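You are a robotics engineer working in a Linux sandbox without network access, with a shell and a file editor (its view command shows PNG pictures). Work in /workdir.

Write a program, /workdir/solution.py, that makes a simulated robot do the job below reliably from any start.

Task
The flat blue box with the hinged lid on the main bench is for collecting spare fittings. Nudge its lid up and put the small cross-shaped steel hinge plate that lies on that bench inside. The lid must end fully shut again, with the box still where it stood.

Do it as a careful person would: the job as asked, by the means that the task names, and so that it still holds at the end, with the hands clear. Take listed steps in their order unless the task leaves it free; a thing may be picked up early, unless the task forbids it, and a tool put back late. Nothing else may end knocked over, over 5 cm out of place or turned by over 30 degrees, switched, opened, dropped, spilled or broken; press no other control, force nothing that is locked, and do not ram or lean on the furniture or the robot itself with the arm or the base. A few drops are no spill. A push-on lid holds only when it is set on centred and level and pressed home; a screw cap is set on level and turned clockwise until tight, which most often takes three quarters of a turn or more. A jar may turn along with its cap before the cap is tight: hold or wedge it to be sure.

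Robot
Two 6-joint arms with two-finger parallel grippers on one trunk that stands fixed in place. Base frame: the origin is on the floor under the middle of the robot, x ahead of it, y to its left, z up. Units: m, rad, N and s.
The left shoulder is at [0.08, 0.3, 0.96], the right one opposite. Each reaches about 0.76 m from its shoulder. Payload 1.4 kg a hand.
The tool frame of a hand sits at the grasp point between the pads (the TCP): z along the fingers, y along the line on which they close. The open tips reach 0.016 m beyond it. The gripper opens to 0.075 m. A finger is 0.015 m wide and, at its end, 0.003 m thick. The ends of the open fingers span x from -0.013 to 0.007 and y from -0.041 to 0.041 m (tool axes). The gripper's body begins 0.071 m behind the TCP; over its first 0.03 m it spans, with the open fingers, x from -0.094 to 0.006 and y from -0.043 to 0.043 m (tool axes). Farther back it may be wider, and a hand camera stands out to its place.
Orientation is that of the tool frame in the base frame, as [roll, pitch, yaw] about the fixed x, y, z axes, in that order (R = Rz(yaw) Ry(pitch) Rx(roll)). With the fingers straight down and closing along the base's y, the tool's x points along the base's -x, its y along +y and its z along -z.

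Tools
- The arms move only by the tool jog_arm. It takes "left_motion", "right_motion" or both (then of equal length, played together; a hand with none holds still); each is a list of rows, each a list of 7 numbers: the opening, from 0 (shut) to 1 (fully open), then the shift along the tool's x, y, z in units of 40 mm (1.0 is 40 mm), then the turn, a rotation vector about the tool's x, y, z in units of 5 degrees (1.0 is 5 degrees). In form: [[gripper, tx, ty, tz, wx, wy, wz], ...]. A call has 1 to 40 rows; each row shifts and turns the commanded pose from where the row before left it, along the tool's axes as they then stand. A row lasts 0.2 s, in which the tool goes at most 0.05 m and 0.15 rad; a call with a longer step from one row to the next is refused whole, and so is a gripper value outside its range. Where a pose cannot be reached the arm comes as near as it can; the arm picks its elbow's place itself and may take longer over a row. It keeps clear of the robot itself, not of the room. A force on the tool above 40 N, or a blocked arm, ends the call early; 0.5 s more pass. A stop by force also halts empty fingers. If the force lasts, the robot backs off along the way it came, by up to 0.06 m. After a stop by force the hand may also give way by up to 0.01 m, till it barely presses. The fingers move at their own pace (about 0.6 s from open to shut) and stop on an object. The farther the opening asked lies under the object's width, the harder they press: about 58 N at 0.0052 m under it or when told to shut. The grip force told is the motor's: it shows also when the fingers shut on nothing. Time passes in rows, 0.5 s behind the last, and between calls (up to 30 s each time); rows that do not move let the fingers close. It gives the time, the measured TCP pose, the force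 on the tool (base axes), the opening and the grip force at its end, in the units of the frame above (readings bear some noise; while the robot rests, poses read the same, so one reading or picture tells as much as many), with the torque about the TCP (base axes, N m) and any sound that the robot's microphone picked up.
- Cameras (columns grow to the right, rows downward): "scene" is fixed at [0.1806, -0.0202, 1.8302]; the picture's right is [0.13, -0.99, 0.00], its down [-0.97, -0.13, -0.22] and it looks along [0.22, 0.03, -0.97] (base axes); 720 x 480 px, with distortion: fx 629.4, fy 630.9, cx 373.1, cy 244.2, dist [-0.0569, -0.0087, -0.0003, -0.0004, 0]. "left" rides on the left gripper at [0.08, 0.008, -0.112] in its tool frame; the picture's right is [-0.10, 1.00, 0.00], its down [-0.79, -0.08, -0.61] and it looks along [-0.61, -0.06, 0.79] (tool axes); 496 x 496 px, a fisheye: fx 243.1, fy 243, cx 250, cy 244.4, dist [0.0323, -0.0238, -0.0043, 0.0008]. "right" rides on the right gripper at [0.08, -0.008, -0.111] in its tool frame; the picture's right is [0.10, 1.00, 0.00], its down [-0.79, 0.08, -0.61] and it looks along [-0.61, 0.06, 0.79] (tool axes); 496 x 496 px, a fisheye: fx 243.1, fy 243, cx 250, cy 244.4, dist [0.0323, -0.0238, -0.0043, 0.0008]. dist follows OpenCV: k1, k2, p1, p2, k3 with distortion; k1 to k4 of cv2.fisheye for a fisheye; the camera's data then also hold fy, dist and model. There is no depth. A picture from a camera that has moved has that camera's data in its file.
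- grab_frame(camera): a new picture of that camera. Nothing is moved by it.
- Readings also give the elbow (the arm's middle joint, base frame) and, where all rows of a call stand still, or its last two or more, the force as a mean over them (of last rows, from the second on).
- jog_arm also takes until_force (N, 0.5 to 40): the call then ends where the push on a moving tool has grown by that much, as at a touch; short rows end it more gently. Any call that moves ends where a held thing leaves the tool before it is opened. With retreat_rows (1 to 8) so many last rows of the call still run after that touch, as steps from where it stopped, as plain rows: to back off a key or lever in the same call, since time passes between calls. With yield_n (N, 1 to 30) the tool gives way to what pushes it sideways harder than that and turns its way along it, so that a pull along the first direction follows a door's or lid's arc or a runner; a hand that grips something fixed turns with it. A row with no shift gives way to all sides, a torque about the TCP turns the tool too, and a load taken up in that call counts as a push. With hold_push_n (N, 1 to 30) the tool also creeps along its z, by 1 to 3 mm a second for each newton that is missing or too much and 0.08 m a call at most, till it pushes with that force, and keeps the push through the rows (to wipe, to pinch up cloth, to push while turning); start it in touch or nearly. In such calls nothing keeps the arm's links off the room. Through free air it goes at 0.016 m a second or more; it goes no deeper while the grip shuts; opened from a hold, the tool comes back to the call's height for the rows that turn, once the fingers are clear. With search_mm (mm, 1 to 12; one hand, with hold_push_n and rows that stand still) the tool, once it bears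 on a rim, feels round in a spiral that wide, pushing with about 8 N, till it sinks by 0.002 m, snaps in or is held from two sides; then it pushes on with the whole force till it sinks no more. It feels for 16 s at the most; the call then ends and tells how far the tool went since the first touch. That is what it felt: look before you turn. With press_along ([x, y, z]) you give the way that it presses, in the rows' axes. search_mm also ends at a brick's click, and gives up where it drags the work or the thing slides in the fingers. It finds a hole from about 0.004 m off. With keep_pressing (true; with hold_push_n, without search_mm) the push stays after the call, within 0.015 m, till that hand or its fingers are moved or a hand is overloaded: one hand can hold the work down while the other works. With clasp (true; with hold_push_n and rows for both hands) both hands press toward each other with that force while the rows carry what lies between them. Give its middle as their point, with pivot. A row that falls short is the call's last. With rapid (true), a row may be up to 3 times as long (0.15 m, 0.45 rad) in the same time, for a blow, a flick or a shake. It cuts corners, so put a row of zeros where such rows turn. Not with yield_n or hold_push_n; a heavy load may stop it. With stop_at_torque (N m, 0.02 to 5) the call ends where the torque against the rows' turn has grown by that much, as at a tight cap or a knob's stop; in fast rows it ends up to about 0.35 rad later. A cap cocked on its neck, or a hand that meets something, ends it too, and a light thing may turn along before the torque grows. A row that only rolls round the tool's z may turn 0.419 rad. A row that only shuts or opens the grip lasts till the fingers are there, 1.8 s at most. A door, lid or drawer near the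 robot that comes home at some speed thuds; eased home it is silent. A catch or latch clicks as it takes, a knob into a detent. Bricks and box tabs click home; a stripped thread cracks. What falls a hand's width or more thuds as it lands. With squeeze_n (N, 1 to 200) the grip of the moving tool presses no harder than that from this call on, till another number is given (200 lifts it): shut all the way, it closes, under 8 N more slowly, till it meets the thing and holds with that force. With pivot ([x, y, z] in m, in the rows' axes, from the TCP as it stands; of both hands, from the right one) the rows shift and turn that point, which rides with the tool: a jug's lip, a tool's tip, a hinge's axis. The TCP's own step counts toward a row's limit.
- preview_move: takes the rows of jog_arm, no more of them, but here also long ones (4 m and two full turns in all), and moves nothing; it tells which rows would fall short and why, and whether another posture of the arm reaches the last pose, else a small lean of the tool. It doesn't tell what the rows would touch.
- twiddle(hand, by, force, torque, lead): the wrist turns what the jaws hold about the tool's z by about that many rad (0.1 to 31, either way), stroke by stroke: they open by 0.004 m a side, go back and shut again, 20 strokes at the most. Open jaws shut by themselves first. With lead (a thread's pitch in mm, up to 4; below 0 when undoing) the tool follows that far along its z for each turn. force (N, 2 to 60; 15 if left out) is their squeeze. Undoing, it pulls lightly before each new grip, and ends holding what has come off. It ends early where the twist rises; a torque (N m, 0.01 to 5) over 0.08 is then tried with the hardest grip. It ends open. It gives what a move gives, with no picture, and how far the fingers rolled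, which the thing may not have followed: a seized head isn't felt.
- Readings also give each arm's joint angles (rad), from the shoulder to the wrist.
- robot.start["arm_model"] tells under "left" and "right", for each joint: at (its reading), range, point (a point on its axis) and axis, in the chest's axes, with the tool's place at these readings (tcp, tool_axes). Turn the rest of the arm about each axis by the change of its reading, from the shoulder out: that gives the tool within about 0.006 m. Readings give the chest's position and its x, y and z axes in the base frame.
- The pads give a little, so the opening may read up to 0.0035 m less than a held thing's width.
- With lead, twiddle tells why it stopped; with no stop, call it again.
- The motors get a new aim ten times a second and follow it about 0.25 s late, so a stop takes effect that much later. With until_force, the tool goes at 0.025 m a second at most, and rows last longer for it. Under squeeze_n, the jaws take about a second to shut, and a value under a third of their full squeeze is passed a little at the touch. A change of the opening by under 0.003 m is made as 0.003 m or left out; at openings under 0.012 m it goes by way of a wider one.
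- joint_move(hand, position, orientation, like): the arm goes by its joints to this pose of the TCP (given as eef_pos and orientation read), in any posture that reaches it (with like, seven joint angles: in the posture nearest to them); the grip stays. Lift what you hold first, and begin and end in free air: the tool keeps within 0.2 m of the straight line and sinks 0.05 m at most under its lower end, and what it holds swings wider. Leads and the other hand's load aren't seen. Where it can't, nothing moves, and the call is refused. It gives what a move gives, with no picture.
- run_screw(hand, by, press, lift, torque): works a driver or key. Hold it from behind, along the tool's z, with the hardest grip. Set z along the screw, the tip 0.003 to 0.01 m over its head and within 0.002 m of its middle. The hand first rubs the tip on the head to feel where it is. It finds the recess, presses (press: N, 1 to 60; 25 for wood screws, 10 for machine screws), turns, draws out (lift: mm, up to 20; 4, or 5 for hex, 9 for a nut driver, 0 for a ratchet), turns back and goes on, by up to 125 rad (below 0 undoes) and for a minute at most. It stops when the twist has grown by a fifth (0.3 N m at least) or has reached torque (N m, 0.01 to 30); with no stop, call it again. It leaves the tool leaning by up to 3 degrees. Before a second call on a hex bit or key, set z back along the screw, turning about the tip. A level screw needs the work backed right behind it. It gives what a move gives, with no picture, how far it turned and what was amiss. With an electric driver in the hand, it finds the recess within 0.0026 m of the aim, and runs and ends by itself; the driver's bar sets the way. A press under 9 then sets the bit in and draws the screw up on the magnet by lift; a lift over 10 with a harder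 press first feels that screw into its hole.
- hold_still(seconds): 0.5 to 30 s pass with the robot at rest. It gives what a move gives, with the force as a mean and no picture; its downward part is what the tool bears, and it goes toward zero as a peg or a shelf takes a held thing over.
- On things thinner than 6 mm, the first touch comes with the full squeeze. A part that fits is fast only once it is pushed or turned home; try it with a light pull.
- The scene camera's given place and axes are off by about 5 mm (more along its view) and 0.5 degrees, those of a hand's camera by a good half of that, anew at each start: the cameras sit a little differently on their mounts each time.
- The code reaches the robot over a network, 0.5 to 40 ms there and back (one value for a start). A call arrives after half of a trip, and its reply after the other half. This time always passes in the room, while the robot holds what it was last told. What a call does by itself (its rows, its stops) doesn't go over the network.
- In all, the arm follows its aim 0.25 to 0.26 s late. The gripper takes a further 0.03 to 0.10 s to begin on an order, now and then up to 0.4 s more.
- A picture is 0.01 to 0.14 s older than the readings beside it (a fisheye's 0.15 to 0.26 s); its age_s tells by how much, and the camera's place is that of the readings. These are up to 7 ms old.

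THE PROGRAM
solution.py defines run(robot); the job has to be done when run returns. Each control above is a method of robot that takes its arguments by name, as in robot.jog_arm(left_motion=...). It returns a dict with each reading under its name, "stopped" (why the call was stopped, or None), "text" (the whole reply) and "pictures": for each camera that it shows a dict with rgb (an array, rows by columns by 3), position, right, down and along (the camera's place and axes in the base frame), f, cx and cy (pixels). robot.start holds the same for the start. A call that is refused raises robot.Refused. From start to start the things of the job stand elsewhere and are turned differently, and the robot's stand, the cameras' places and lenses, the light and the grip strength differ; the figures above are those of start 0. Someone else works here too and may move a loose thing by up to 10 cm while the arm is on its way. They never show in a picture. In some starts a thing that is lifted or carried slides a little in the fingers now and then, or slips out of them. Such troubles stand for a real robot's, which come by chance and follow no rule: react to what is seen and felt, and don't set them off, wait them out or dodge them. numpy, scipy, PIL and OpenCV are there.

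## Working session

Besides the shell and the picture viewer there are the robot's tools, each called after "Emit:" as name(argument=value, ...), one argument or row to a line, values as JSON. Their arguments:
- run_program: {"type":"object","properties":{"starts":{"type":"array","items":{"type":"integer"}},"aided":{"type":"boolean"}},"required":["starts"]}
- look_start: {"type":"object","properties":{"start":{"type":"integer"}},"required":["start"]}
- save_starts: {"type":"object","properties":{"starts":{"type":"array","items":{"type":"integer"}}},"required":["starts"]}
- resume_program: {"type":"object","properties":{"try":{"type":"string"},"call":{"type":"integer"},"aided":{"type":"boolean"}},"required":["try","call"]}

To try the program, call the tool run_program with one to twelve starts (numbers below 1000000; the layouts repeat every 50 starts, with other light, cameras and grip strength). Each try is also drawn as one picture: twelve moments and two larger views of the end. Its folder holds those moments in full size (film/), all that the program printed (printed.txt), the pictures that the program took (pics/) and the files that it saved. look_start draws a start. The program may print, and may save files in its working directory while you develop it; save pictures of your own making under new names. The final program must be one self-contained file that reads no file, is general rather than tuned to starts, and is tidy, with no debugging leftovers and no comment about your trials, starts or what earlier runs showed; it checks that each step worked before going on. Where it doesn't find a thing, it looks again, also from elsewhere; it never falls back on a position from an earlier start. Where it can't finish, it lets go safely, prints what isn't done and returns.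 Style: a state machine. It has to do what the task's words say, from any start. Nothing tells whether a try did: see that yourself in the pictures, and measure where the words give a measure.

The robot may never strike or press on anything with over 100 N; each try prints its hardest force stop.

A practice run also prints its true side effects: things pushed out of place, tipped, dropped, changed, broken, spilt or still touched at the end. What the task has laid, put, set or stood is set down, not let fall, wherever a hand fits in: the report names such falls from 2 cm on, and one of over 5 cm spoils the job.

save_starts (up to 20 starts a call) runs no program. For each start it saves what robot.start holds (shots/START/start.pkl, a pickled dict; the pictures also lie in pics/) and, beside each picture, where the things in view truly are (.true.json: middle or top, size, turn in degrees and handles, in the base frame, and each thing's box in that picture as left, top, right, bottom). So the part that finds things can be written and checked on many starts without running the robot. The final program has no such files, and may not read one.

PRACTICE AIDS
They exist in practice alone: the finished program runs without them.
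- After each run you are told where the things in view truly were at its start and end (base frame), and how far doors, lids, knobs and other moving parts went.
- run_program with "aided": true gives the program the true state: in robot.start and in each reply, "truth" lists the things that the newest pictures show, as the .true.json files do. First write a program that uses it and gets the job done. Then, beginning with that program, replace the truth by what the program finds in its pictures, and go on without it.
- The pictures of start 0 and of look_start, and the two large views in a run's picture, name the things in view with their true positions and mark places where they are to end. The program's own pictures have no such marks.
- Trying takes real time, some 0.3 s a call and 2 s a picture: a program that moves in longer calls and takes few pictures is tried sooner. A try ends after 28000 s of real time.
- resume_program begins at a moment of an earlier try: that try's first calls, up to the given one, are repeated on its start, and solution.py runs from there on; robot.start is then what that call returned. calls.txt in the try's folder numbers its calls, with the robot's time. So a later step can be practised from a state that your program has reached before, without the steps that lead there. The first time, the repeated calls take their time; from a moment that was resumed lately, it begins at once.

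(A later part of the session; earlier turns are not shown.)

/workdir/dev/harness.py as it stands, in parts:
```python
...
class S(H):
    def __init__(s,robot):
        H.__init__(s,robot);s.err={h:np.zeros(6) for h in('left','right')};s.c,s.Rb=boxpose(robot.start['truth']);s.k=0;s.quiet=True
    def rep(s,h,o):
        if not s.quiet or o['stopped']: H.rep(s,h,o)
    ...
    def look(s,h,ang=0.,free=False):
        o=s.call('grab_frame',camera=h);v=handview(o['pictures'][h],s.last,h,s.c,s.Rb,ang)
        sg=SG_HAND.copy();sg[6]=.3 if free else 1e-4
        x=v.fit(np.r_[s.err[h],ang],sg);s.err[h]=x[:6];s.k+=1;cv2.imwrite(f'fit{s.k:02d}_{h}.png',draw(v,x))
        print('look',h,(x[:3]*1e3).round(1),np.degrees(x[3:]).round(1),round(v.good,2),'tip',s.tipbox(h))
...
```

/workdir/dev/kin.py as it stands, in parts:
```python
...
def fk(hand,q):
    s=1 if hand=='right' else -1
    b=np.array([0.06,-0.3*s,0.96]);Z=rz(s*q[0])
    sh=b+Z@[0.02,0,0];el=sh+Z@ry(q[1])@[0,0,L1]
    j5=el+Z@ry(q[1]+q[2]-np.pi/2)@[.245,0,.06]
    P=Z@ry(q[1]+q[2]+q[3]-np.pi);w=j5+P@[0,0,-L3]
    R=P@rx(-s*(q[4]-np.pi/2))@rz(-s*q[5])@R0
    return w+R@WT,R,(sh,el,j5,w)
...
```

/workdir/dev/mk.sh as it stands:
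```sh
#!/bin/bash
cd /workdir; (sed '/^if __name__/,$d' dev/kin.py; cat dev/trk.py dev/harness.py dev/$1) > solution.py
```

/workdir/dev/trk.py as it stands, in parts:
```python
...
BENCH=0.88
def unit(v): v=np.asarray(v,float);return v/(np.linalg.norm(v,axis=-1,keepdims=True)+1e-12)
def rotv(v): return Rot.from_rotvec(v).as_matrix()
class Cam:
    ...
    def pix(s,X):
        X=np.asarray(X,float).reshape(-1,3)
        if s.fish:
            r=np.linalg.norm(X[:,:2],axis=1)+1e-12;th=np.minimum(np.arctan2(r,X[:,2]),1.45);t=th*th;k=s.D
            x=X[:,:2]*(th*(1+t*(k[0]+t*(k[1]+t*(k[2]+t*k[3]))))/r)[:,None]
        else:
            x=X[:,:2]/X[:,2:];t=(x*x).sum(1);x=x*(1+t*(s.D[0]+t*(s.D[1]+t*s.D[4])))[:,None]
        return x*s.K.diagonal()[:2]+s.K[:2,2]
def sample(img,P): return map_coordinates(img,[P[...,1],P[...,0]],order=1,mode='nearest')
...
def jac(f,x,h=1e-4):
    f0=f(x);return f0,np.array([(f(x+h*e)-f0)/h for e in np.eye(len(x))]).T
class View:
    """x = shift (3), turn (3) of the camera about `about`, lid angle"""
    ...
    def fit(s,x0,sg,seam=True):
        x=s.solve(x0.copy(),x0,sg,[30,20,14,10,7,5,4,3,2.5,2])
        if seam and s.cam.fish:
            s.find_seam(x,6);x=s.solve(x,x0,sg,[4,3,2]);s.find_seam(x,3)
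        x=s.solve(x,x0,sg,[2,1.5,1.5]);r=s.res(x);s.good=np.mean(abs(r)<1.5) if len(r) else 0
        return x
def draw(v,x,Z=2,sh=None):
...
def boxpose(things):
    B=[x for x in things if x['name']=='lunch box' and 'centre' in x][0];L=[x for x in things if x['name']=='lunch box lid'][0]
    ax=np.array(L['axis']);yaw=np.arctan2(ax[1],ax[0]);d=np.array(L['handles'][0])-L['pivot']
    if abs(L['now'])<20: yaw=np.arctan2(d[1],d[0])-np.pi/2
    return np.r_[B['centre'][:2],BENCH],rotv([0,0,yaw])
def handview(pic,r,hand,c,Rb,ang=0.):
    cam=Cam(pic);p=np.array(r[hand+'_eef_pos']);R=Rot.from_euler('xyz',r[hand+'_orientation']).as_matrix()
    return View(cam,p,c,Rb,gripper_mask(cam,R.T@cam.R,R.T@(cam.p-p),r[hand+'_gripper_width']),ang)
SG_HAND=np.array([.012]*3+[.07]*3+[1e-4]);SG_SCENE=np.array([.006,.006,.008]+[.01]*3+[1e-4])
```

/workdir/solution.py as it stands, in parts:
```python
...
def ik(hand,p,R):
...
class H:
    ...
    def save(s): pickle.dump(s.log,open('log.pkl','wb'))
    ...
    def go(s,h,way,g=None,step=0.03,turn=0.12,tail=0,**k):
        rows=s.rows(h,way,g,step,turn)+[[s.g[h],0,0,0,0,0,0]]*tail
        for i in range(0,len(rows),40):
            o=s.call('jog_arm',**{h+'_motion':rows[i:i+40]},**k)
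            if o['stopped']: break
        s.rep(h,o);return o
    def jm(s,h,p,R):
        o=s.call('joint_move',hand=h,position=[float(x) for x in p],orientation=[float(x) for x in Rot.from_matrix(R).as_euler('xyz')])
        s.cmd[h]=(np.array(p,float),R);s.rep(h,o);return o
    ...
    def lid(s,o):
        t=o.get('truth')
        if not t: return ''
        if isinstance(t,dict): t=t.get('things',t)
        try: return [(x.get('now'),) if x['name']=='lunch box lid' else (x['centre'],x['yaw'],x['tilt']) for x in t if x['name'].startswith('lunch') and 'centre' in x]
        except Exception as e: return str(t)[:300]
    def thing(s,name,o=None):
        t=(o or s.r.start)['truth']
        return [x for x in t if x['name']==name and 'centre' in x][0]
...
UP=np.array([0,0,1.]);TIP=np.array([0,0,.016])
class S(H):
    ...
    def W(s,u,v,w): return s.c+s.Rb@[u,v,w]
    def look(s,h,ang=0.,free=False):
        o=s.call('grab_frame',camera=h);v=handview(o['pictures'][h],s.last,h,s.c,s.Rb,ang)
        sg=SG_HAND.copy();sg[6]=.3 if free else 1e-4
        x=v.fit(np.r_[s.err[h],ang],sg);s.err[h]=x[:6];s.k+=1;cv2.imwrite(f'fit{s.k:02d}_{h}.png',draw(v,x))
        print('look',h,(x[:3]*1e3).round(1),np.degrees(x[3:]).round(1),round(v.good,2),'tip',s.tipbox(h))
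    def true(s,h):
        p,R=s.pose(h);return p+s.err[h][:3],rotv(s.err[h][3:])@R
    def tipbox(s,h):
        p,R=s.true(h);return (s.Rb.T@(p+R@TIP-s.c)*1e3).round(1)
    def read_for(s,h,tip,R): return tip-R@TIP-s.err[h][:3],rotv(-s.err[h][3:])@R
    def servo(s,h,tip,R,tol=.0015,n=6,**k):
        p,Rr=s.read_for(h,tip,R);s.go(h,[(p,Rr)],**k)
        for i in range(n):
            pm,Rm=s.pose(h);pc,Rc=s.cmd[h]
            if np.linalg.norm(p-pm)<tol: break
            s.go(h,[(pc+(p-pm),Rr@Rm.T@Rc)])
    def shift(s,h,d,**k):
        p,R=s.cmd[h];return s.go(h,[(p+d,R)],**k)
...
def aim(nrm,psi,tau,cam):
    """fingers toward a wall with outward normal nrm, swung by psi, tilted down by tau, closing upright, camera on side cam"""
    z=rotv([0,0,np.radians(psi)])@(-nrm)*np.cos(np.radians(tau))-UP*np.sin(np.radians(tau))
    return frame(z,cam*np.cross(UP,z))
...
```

```bash
cd /workdir/dev; cat >> trk.py <<'E'
TIP_SEEN=np.array([0.0,0.0012,0.016])
def find_tip(cam,Rm,pm,width,side):
    X=TIP_SEEN*[1,side,1]+[0,side*width/2,0]
    P=cam.pix((np.array([X,X+[0,side*.002,-.012]])-pm)@Rm);a=unit(P[0]-P[1]);b=np.array([-a[1],a[0]])
    i,j=np.meshgrid(np.arange(-26,14,.25),np.arange(-20,20,.25),indexing='ij')
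    lum=sample(cv2.GaussianBlur(cam.rgb.astype(np.float32)[...,0],(0,0),.6),P[0]+i[...,None]*a+j[...,None]*b)
    dark=np.percentile(lum[:40,50:110],30);ground=np.percentile(lum[80:],30)
    if ground<1.35*dark+10: return None
    n,lab=cv2.connectedComponents((lum<(dark+ground)/2).astype(np.uint8))
    k=np.bincount(lab[:20,50:110].ravel(),minlength=n+1)[1:].argmax()+1;m=lab==k;wid=m.sum(1)*.25
    rows=np.nonzero(wid>=2.)[0]
    if not len(rows) or rows[-1]>len(wid)-6 or rows[-1]<40: return None
    e=rows[-1]
    if wid[e-16:e].max()>12: return None
    return P[0]+i[e,0]*a+j[e-12:e+1][m[e-12:e+1]].mean()*b
def mount_shift(pic,r,hand,full=False):
    cam=Cam(pic);p=np.array(r[hand+'_eef_pos']);R=Rot.from_euler('xyz',r[hand+'_orientation']).as_matrix();Rm,pm=R.T@cam.R,R.T@(cam.p-p);w=r[hand+'_gripper_width']
    T=[find_tip(cam,Rm,pm,w,s) for s in(1,-1)]
    if any(t is None for t in T): return None
    X=np.array([TIP_SEEN*[1,s,1]+[0,s*w/2,0] for s in(1,-1)])
    f=lambda d:np.r_[(cam.pix((X-pm-d)@Rm)-T).ravel()/.6,d/.003]
    d=np.zeros(3)
    for _ in range(3): r0,J=jac(f,d);d=d-np.linalg.lstsq(J,r0,rcond=None)[0]
    return (d,f(d)[:4]*.6,T) if full else d
E
cat > tips.py <<'E'
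import pickle
from trk import *
np.set_printoptions(precision=2,suppress=True,linewidth=200)
ims=[]
for h in('left','right'):
    A=[]
    for s in range(50):
        d=pickle.load(open(f'/workdir/shots/{s}/start.pkl','rb'));o=mount_shift(d['pictures'][h],d,h,True)
        if o is None: print('fail',s,h);continue
        A.append(np.r_[o[0]*1e3,o[1]])
        if s<12:
            for t in o[2]:
                x,y=t.round().astype(int);im=cv2.resize(d['pictures'][h]['rgb'][y-12:y+18,x-15:x+15,::-1],None,fx=4,fy=4,interpolation=cv2.INTER_CUBIC)
                cv2.circle(im,tuple(((t-[x-15,y-12]+.5)*4).astype(int)),1,(0,0,255),-1);ims.append(im)
    A=np.array(A);print(h,A.mean(0),A.std(0),abs(A-A.mean(0)).max(0))
cv2.imwrite('c.png',np.vstack([np.hstack(ims[i:i+12]) for i in(0,12,24,36)]))
E
python3 tips.py
cat > stiff.py <<'E'
import pickle
from kin import *
np.set_printoptions(precision=2,suppress=True,linewidth=200)
def J6(h,q):
    p,R,_=fk(h,q);o=[]
    for e in np.eye(6):
        p1,R1,_=fk(h,q+1e-5*e);o.append(np.r_[p1-p,Rot.from_matrix(R1@R.T).as_rotvec()]/1e-5)
    return np.array(o).T
for s in(22,48):
  D=pickle.load(open(f'../runs/007_start{s}/fr.pkl','rb'))
  A=[];b=[]
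  for h,qc,qm,F in D:
    A.append(np.linalg.inv(J6(h,qm).T)[:3]*(qm-qc));b.append(F)
  A=np.vstack(A);b=np.concatenate(b);k,*_=np.linalg.lstsq(A,b,rcond=None);print(k,np.std(A@k-b),b.std())
E
python3 stiff.py
```

```text
fail 16 left
left [-3.98  0.6  -0.88 -0.03  0.2   0.05 -0.11] [2.32 2.35 2.55 0.15 0.22 0.16 0.22] [5.08 4.78 6.35 0.35 0.64 0.39 0.59]
right [-3.94  0.7  -1.43 -0.01 -0.18  0.02  0.28] [2.75 1.72 2.61 0.17 0.27 0.16 0.26] [5.17 4.26 6.55 0.36 0.82 0.38 0.78]
[ 57.98  36.8   28.19 -32.98   7.57  10.69] 3.1264413596232785 3.6041035399095973
[ 36.15  -0.02  32.8  -28.71  -2.18  -2.1 ] 2.753536383362354 3.162913757518532
```

View /workdir/dev/c.png

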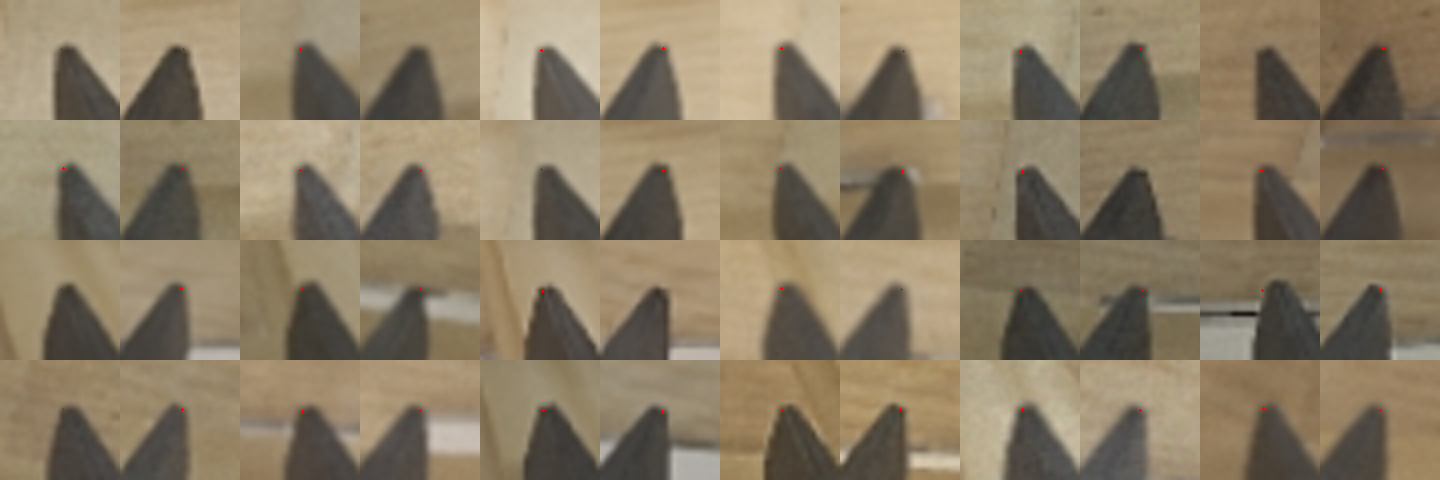

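```bash
cd /workdir/dev; sed -i 's/TIP_SEEN=np.array(\[0.0,0.0012,0.016\])/TIP_SEEN=np.array([0.004,0.0018,0.0172])/; s/X+\[0,side\*.002,-.012\]/X+[-.002,side*.0035,-.012]/' trk.py
python3 - <<'E'
s=open('trk.py').read()
s=s.replace("def handview(pic,r,hand,c,Rb,ang=0.):","def handview(pic,r,hand,c,Rb,ang=0.,mount=np.zeros(3)):")
s=s.replace("    return View(cam,p,c,Rb,gripper_mask","    cam.p=cam.p+R@mount\n    return View(cam,p,c,Rb,gripper_mask")
open('trk.py','w').write(s)
s=open('harness.py').read()
s=s.replace("s.k=0;s.quiet=True","s.k=0;s.quiet=True\n        s.mount={h:mount_shift(robot.start['pictures'][h],robot.start,h) if robot.start['time_s']==0 else None for h in('left','right')}")
s=s.replace("h,s.c,s.Rb,ang)","h,s.c,s.Rb,ang,s.mount[h])")
open('harness.py','w').write(s)
E
python3 tips.py
cat > an.py <<'E'
import pickle,sys
from trk import *
np.set_printoptions(precision=1,suppress=True,linewidth=200)
ims=[]
for run,st in(('006_start22',22),('010_start48',48)):
    d=pickle.load(open(f'/workdir/shots/{st}/start.pkl','rb'));M={h:mount_shift(d['pictures'][h],d,h) for h in('left','right')};print(M['left']*1e3,M['right']*1e3)
    L=pickle.load(open(f'/workdir/runs/{run}/log.pkl','rb'))
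    for i,(n,k,o) in enumerate(L):
        if n!='grab_frame' or k['camera']!='left': continue
        h='left';r=L[i-1][2];c,Rb=boxpose(r['truth']);v=handview(o['pictures'][h],r,h,c,Rb,0,M[h]);x=v.fit(np.zeros(7),SG_HAND)
        p=np.array(r[h+'_eef_pos'])+x[:3];R=rotv(x[3:6])@Rot.from_euler('xyz',r[h+'_orientation']).as_matrix();w=r[h+'_gripper_width']/2
        print(run,i,x[:3]*1e3,np.degrees(x[3:6]),round(v.good,2),'tips',[Rb.T@(p+R@[xx,s*(w+.003),.0172]-c)*1e3 for s in(1,-1) for xx in(.005,-.005)])
        ims.append(draw(v,x,3)[300:1100,400:1100])
cv2.imwrite('c.png',cv2.resize(np.hstack([ims[0],ims[2],ims[5],ims[6]]),None,fx=.55,fy=.55,interpolation=cv2.INTER_AREA))
E
python3 an.py
```

```text
fail 13 left
fail 19 left
fail 20 left
fail 29 left
fail 32 left
fail 43 left
fail 45 left
left [ 0.67  0.51 -1.48  0.1   0.12 -0.1  -0.12] [2.28 2.15 2.6  0.16 0.24 0.16 0.25] [4.76 4.87 6.48 0.3  0.62 0.39 0.66]
fail 32 right
fail 49 right
right [ 0.96  0.63 -2.2   0.16 -0.16 -0.13  0.17] [2.71 1.72 2.73 0.18 0.28 0.17 0.27] [5.36 4.41 6.66 0.41 0.82 0.44 0.8 ]
[0.2 1.4 0.6] [ 0.7 -2.1 -4.7]
006_start22 13 [ 3.8  0.1 -7.7] [1.5 0.  0.2] 0.89 tips [array([ 5.1, 63.3, 28.2]), array([-4.9, 63.2, 28. ]), array([ 5.2, 65.3, 22.6]), array([-4.8, 65.3, 22.4])]
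006_start22 20 [ 3.2  0.8 -8. ] [1.8 0.7 0.3] 0.95 tips [array([ 7. , 64.5, 39. ]), array([-3. , 64.4, 38.6]), array([ 7.2, 66.7, 33.4]), array([-2.8, 66.6, 33. ])]
006_start22 25 [  3.    0.4 -14.7] [ 1.4 -1.5  0.5] 0.87 tips [array([ 6.6, 67. , 43.4]), array([-3.4, 66.8, 42.9]), array([ 6.9, 69.1, 37.8]), array([-3.1, 68.9, 37.3])]
006_start22 30 [ 2.3 -0.5 -9. ] [1.6 0.7 0.4] 0.99 tips [array([ 4.4, 75.8, 72.5]), array([-5.6, 75.8, 72.2]), array([ 4.6, 78. , 66.9]), array([-5.4, 78. , 66.6])]
[ 2.3  2.1 -3.1] [ 4.6  0.3 -2.8]
010_start48 6 [  6.6  -3.  -10. ] [ 3.  -0.1  1.1] 0.9 tips [array([ 1.1, 76.5, 34.6]), array([ 9.3, 82.2, 34.7]), array([ 2.1, 75. , 40.3]), array([10.3, 80.7, 40.4])]
010_start48 15 [  6.    0.3 -10.3] [ 2.7 -0.2  1.6] 0.9 tips [array([ 7.7, 67.2, 19.9]), array([15.7, 73.2, 20. ]), array([ 8.9, 65.5, 25.5]), array([16.8, 71.6, 25.7])]
010_start48 18 [  6.6   1.1 -10.9] [ 3.2 -0.1  1.4] 0.83 tips [array([ 6.4, 73.7,  5.9]), array([14.3, 79.9,  6. ]), array([11.7, 66.7, 29. ]), array([19.6, 72.9, 29.1])]
010_start48 23 [  5.    1.  -24.4] [-3.   0.2  1.8] 0.86 tips [array([ -0.8,  76.4, -12.2]), array([  6.6,  83.1, -12.8]), array([10.3, 68.5, 36.5]), array([17.7, 75.2, 35.9])]
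```

View /workdir/dev/c.png

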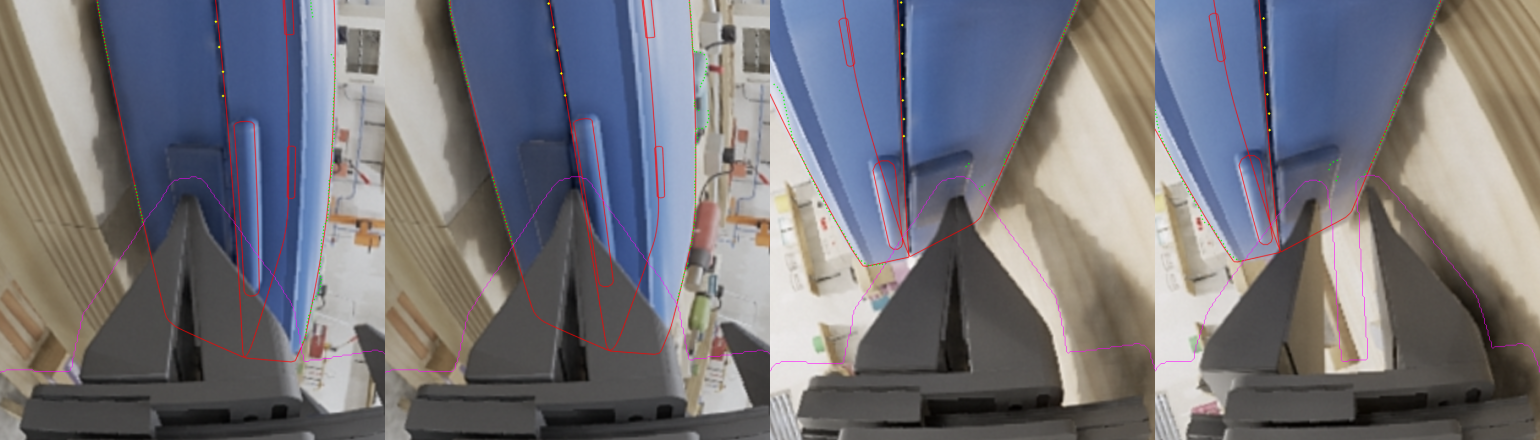

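```bash
cd /workdir; sed -i 's/TIP_SEEN=np.array(\[0.004,0.0018,0.0172\])/TIP_SEEN=np.array([0.0035,0.0015,0.0178])/; s/X+\[-.002,side\*.0035,-.012\]/X+[-.001,side*.003,-.012]/; s/if wid\[e-16:e\].max()>12/if wid[e-16:e].max()>14/' dev/trk.py; (cd dev; python3 tips.py)
cat > dev/e8.py <<'E'
def run(robot):
    h=S(robot);a='left'
    try:
        for b in('left','right'): h.shift(b,UP*.11)
        def rebox(): h.c=np.r_[h.thing('lunch box',h.last)['centre'][:2],BENCH];h.Rb=boxpose(h.last['truth'])[1]
        nrm=-h.Rb[:,0];R=aim(nrm,10,20,-1)
        p,Rr=h.read_for(a,h.W(-.135,.02,.13),R);h.jm(a,p,Rr);h.go(a,[(p-UP*.05,Rr)],g=0);h.look(a)
        h.servo(a,h.W(-.125,.02,.06),R);h.look(a)
        for w in(.062,.052,.040,.033,.025,.017):
            h.servo(a,h.W(-.113,.02,w),R);c0=h.c.copy()
            for i in range(12):
                h.shift(a,-nrm*.003)
                if np.linalg.norm(np.array(h.thing('lunch box',h.last)['centre'][:2])-c0[:2])>0.0019: break
            rebox();h.look(a);h.shift(a,nrm*.015)
        h.servo(a,h.W(-.113,.02,.028),R);c0=h.c.copy()
        for i in range(12):
            h.shift(a,-nrm*.003)
            if np.linalg.norm(np.array(h.thing('lunch box',h.last)['centre'][:2])-c0[:2])>0.0009: break
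        rebox();h.look(a)
        for i in range(9):
            h.shift(a,UP*.005);print(h.tipbox(a),h.lid(h.last))
    finally: h.save()
E
dev/mk.sh e8.py; python3 -c "
from solution import *
import json
c,Rb=boxpose(json.load(open('shots/0/pics/000_scene.true.json'))['things']);n=-Rb[:,0]
R=aim(n,10,20,-1); print(ik('left',c+Rb@[-.113,.02,.02]-R@TIP,R),R[:,0],R[:,2])
"
```

```text
fail 13 left
fail 19 left
fail 20 left
fail 32 left
fail 43 left
fail 45 left
left [-0.09  0.43 -0.23  0.03  0.16 -0.03 -0.16] [2.35 2.11 2.58 0.16 0.25 0.16 0.26] [4.86 4.81 6.59 0.3  0.61 0.39 0.65]
fail 32 right
fail 49 right
right [ 0.09  0.68 -0.9   0.08 -0.19 -0.05  0.2 ] [2.7  1.71 2.72 0.18 0.28 0.17 0.27] [5.36 4.43 6.81 0.39 0.8  0.43 0.78]
(array([ 0.3537,  0.7007,  1.8101, -0.417 ,  0.7541,  1.1729]), np.float64(0.7191222625696939)) [-0.9463 -0.3234 -0.    ] [ 0.3039 -0.8892 -0.342 ]
```

Emit:
run_program(
  starts=[0],
  aided=true,
)

```text
start 0: the program ran to its end; ended at 75 s after 104 calls; force stops 0; side effects: none; picture: runs/011_start0/film.png
truly, at the start (base frame, m): hinge plate middle [0.419, 0.068, 0.884], turned -69.0 degrees; lunch box middle [0.491, -0.146, 0.901], turned 99.0 degrees; lunch box lid middle [0.494, -0.146, 0.947], turned to -0.0 degrees (shut 0.0, open 105.0); round knob middle [0.585, -0.408, 0.892], turned 90.0 degrees; freshly glued block middle [0.46, 0.59, 0.905], turned -88.0 degrees; freshly glued block middle [0.52, 0.59, 0.905], turned -90.0 degrees; dark pine sample middle [0.625, 0.54, 0.89], turned -87.0 degrees
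truly, at the end (base frame, m): hinge plate middle [0.419, 0.068, 0.884], turned -69.0 degrees; lunch box lid middle [0.497, -0.165, 0.947], turned to -0.0 degrees (shut 0.0, open 105.0); lunch box middle [0.494, -0.166, 0.902], turned 96.0 degrees; marked drawer front middle [0.79, -0.13, 0.901], turned -90.0 degrees; round knob middle [0.585, -0.408, 0.892], turned 90.0 degrees; right runner screw middle [0.79, 0.14, 0.896], slid to 0.014 (shut 0.0, open 0.014); middle runner screw middle [0.79, 0.25, 0.91], slid to 0.0 (shut 0.0, open 0.014)
truly, parts that move: lunch box lid turns from 0 (shut) to 105 (open) degrees: -0 at the start, -0 to -0 on the way, -0 at the end; right runner screw slides from 0 (shut) to 14 (open) mm: 14 at the start, 14 to 14 on the way, 14 at the end; middle runner screw slides from 0 (shut) to 14 (open) mm: 0 at the start, 0 to 0 on the way, 0 at the end
look left [  8.9  -2.  -10.3] [ 1.5  6.4  2.5 -0. ] 0.97 tip [-132.8   30.2   74.7]
look left [  9.4  -1.  -11.1] [1.7 6.5 2.8 0. ] 0.88 tip [-125.5   20.6   61.5]
look left [ 10.9  -0.7 -11.6] [1.6 6.6 2.6 0. ] 0.9 tip [-101.1   20.3   62.4]
look left [ 10.3  -1.  -11.8] [1.6 6.6 2.8 0. ] 0.92 tip [-101.5   19.3   58.4]
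look left [ 11.1  -0.7 -11.2] [ 2.1  6.4  1.9 -0. ] 0.9 tip [-104.2   19.2   35.2]
look left [ 10.9  -0.1 -10.8] [ 2.2  7.   2.1 -0. ] 0.88 tip [-106.1   19.8   39.5]
look left [ 10.   -0.9 -12.7] [ 1.2  6.5  2.4 -0. ] 0.88 tip [-102.9   20.9   27.6]
look left [ 10.4  -0.8 -12.2] [ 1.2  6.3  2.5 -0. ] 0.88 tip [-102.4   19.3   22. ]
look left [ 10.8  -1.3 -12. ] [ 1.8  5.9  2.4 -0. ] 0.92 tip [-104.1   23.6   34.9]
[-103.7   24.4   36.7] [(-0.0,), ([0.494, -0.165, 0.902], 96.0, 0)]
[-103.4   24.    36.7] [(-0.0,), ([0.494, -0.165, 0.902], 96.0, 0)]
[-103.3   22.9   36.3] [(-0.0,), ([0.494, -0.165, 0.902], 96.0, 0)]
[-103.5   22.2   41.3] [(-0.0,), ([0.494, -0.166, 0.902], 96.0, 0)]
[-103.7   22.2   47.1] [(-0.0,), ([0.494, -0.166, 0.902], 96.0, 0)]
[-102.3   21.9   53.4] [(-0.0,), ([0.494, -0.166, 0.902], 96.0, 0)]
[-102.5   21.3   58.3] [(-0.0,), ([0.494, -0.166, 0.902], 96.0, 0)]
[-101.9   21.5   63.2] [(-0.0,), ([0.494, -0.166, 0.902], 96.0, 0)]
[-101.6   21.9   67.8] [(-0.0,), ([0.494, -0.166, 0.902], 96.0, 0)]
```

```bash
cd /workdir; ls; ls dev runs; wc -l dev/*.py; cat dev/mk.sh; cat dev/kin.py
```

```text
dev
pics
runs
shots
solution.py
start0
dev:
an.py
c.png
crops.py
e1.py
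e2.py
e3.py
e4.py
e5.py
e6.py
e7.py
e8.py
fr.py
grip.py
harness.py
kin.py
kin0.py
m0.png
m1.png
m2.png
m3.png
m4.png
mk.sh
mont.py
p.png
shape.py
shape2.py
stat1.py
stiff.py
summary.py
tips.py
trk.py
vis0.py

runs:
004_start22
005_start22
006_start22
007_start22
007_start48
008_start48
009_start48
010_start48
011_start0
   14 dev/an.py
   18 dev/crops.py
   22 dev/e1.py
   26 dev/e2.py
   23 dev/e3.py
   16 dev/e4.py
   11 dev/e5.py
   10 dev/e6.py
   15 dev/e7.py
   22 dev/e8.py
   12 dev/fr.py
   18 dev/grip.py
   84 dev/harness.py
   35 dev/kin.py
   17 dev/kin0.py
   13 dev/mont.py
   97 dev/shape.py
   34 dev/shape2.py
   10 dev/stat1.py
   14 dev/stiff.py
   20 dev/summary.py
   16 dev/tips.py
  167 dev/trk.py
   34 dev/vis0.py
  748 total
#!/bin/bash
cd /workdir; (sed '/^if __name__/,$d' dev/kin.py; cat dev/trk.py dev/harness.py dev/$1) > solution.py
import numpy as np
from scipy.spatial.transform import Rotation as Rot
def rx(a): c,s=np.cos(a),np.sin(a); return np.array([[1,0,0],[0,c,-s],[0,s,c]])
def ry(a): c,s=np.cos(a),np.sin(a); return np.array([[c,0,s],[0,1,0],[-s,0,c]])
def rz(a): c,s=np.cos(a),np.sin(a); return np.array([[c,-s,0],[s,c,0],[0,0,1]])
R0=np.diag([-1.,1,-1])
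LO=np.array([-2.583,-1.536,0.035,-1.536,0.035,-2.059]);HI=np.array([3.019,2.059,3.054,1.536,3.107,2.059])
L1=0.264;L2=np.hypot(.245,.06);A2=np.arctan2(.06,.245);L3=0.074;WT=np.array([0.044,0,0.1663])
def wrap(a): return (a+np.pi)%(2*np.pi)-np.pi
def fk(hand,q):
    s=1 if hand=='right' else -1
    b=np.array([0.06,-0.3*s,0.96]);Z=rz(s*q[0])
    sh=b+Z@[0.02,0,0];el=sh+Z@ry(q[1])@[0,0,L1]
    j5=el+Z@ry(q[1]+q[2]-np.pi/2)@[.245,0,.06]
    P=Z@ry(q[1]+q[2]+q[3]-np.pi);w=j5+P@[0,0,-L3]
    R=P@rx(-s*(q[4]-np.pi/2))@rz(-s*q[5])@R0
    return w+R@WT,R,(sh,el,j5,w)
def ik(hand,p,R):
    s=1 if hand=='right' else -1
    w=p-R@WT-np.array([0.06,-0.3*s,0.96]);yaw=np.arctan2(w[1],w[0])
    M=rz(-yaw)@R@R0
    a6=np.arcsin(np.clip(-M[1,2],-1,1));ph=np.arctan2(M[0,2],M[2,2]);a7=np.arctan2(M[1,0],M[1,1])
    r=np.hypot(w[0],w[1])-0.02+L3*np.sin(ph);h=w[2]+L3*np.cos(ph)
    D=np.hypot(r,h);c=(D*D-L1*L1-L2*L2)/(2*L1*L2)
    if abs(c)>1: return None,-(D-L1-L2)*5
    e=np.arccos(c);q2=np.arctan2(r,h)-np.arctan2(L2*np.sin(e),L1+L2*c);q4=e+A2
    q=np.array([s*yaw,q2,q4,wrap(ph+np.pi-q2-q4),np.pi/2-s*a6,-s*a7])
    return q,min((q-LO).min(),(HI-q).min(),e)
if __name__=='__main__':
    import pickle
    d=pickle.load(open('shots/1/start.pkl','rb'))
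    for h in('left','right'):
        q=np.delete(d[h+'_joint angles'],2);p,R,_=fk(h,q)
        print(p,d[h+'_eef_pos'],Rot.from_matrix(R).as_euler('xyz'),d[h+'_orientation'],ik(h,p,R),q)
        q=np.array([.3,.5,1.7,.4,1.1,-.8]);p,R,_=fk(h,q);print(ik(h,p,R))
```

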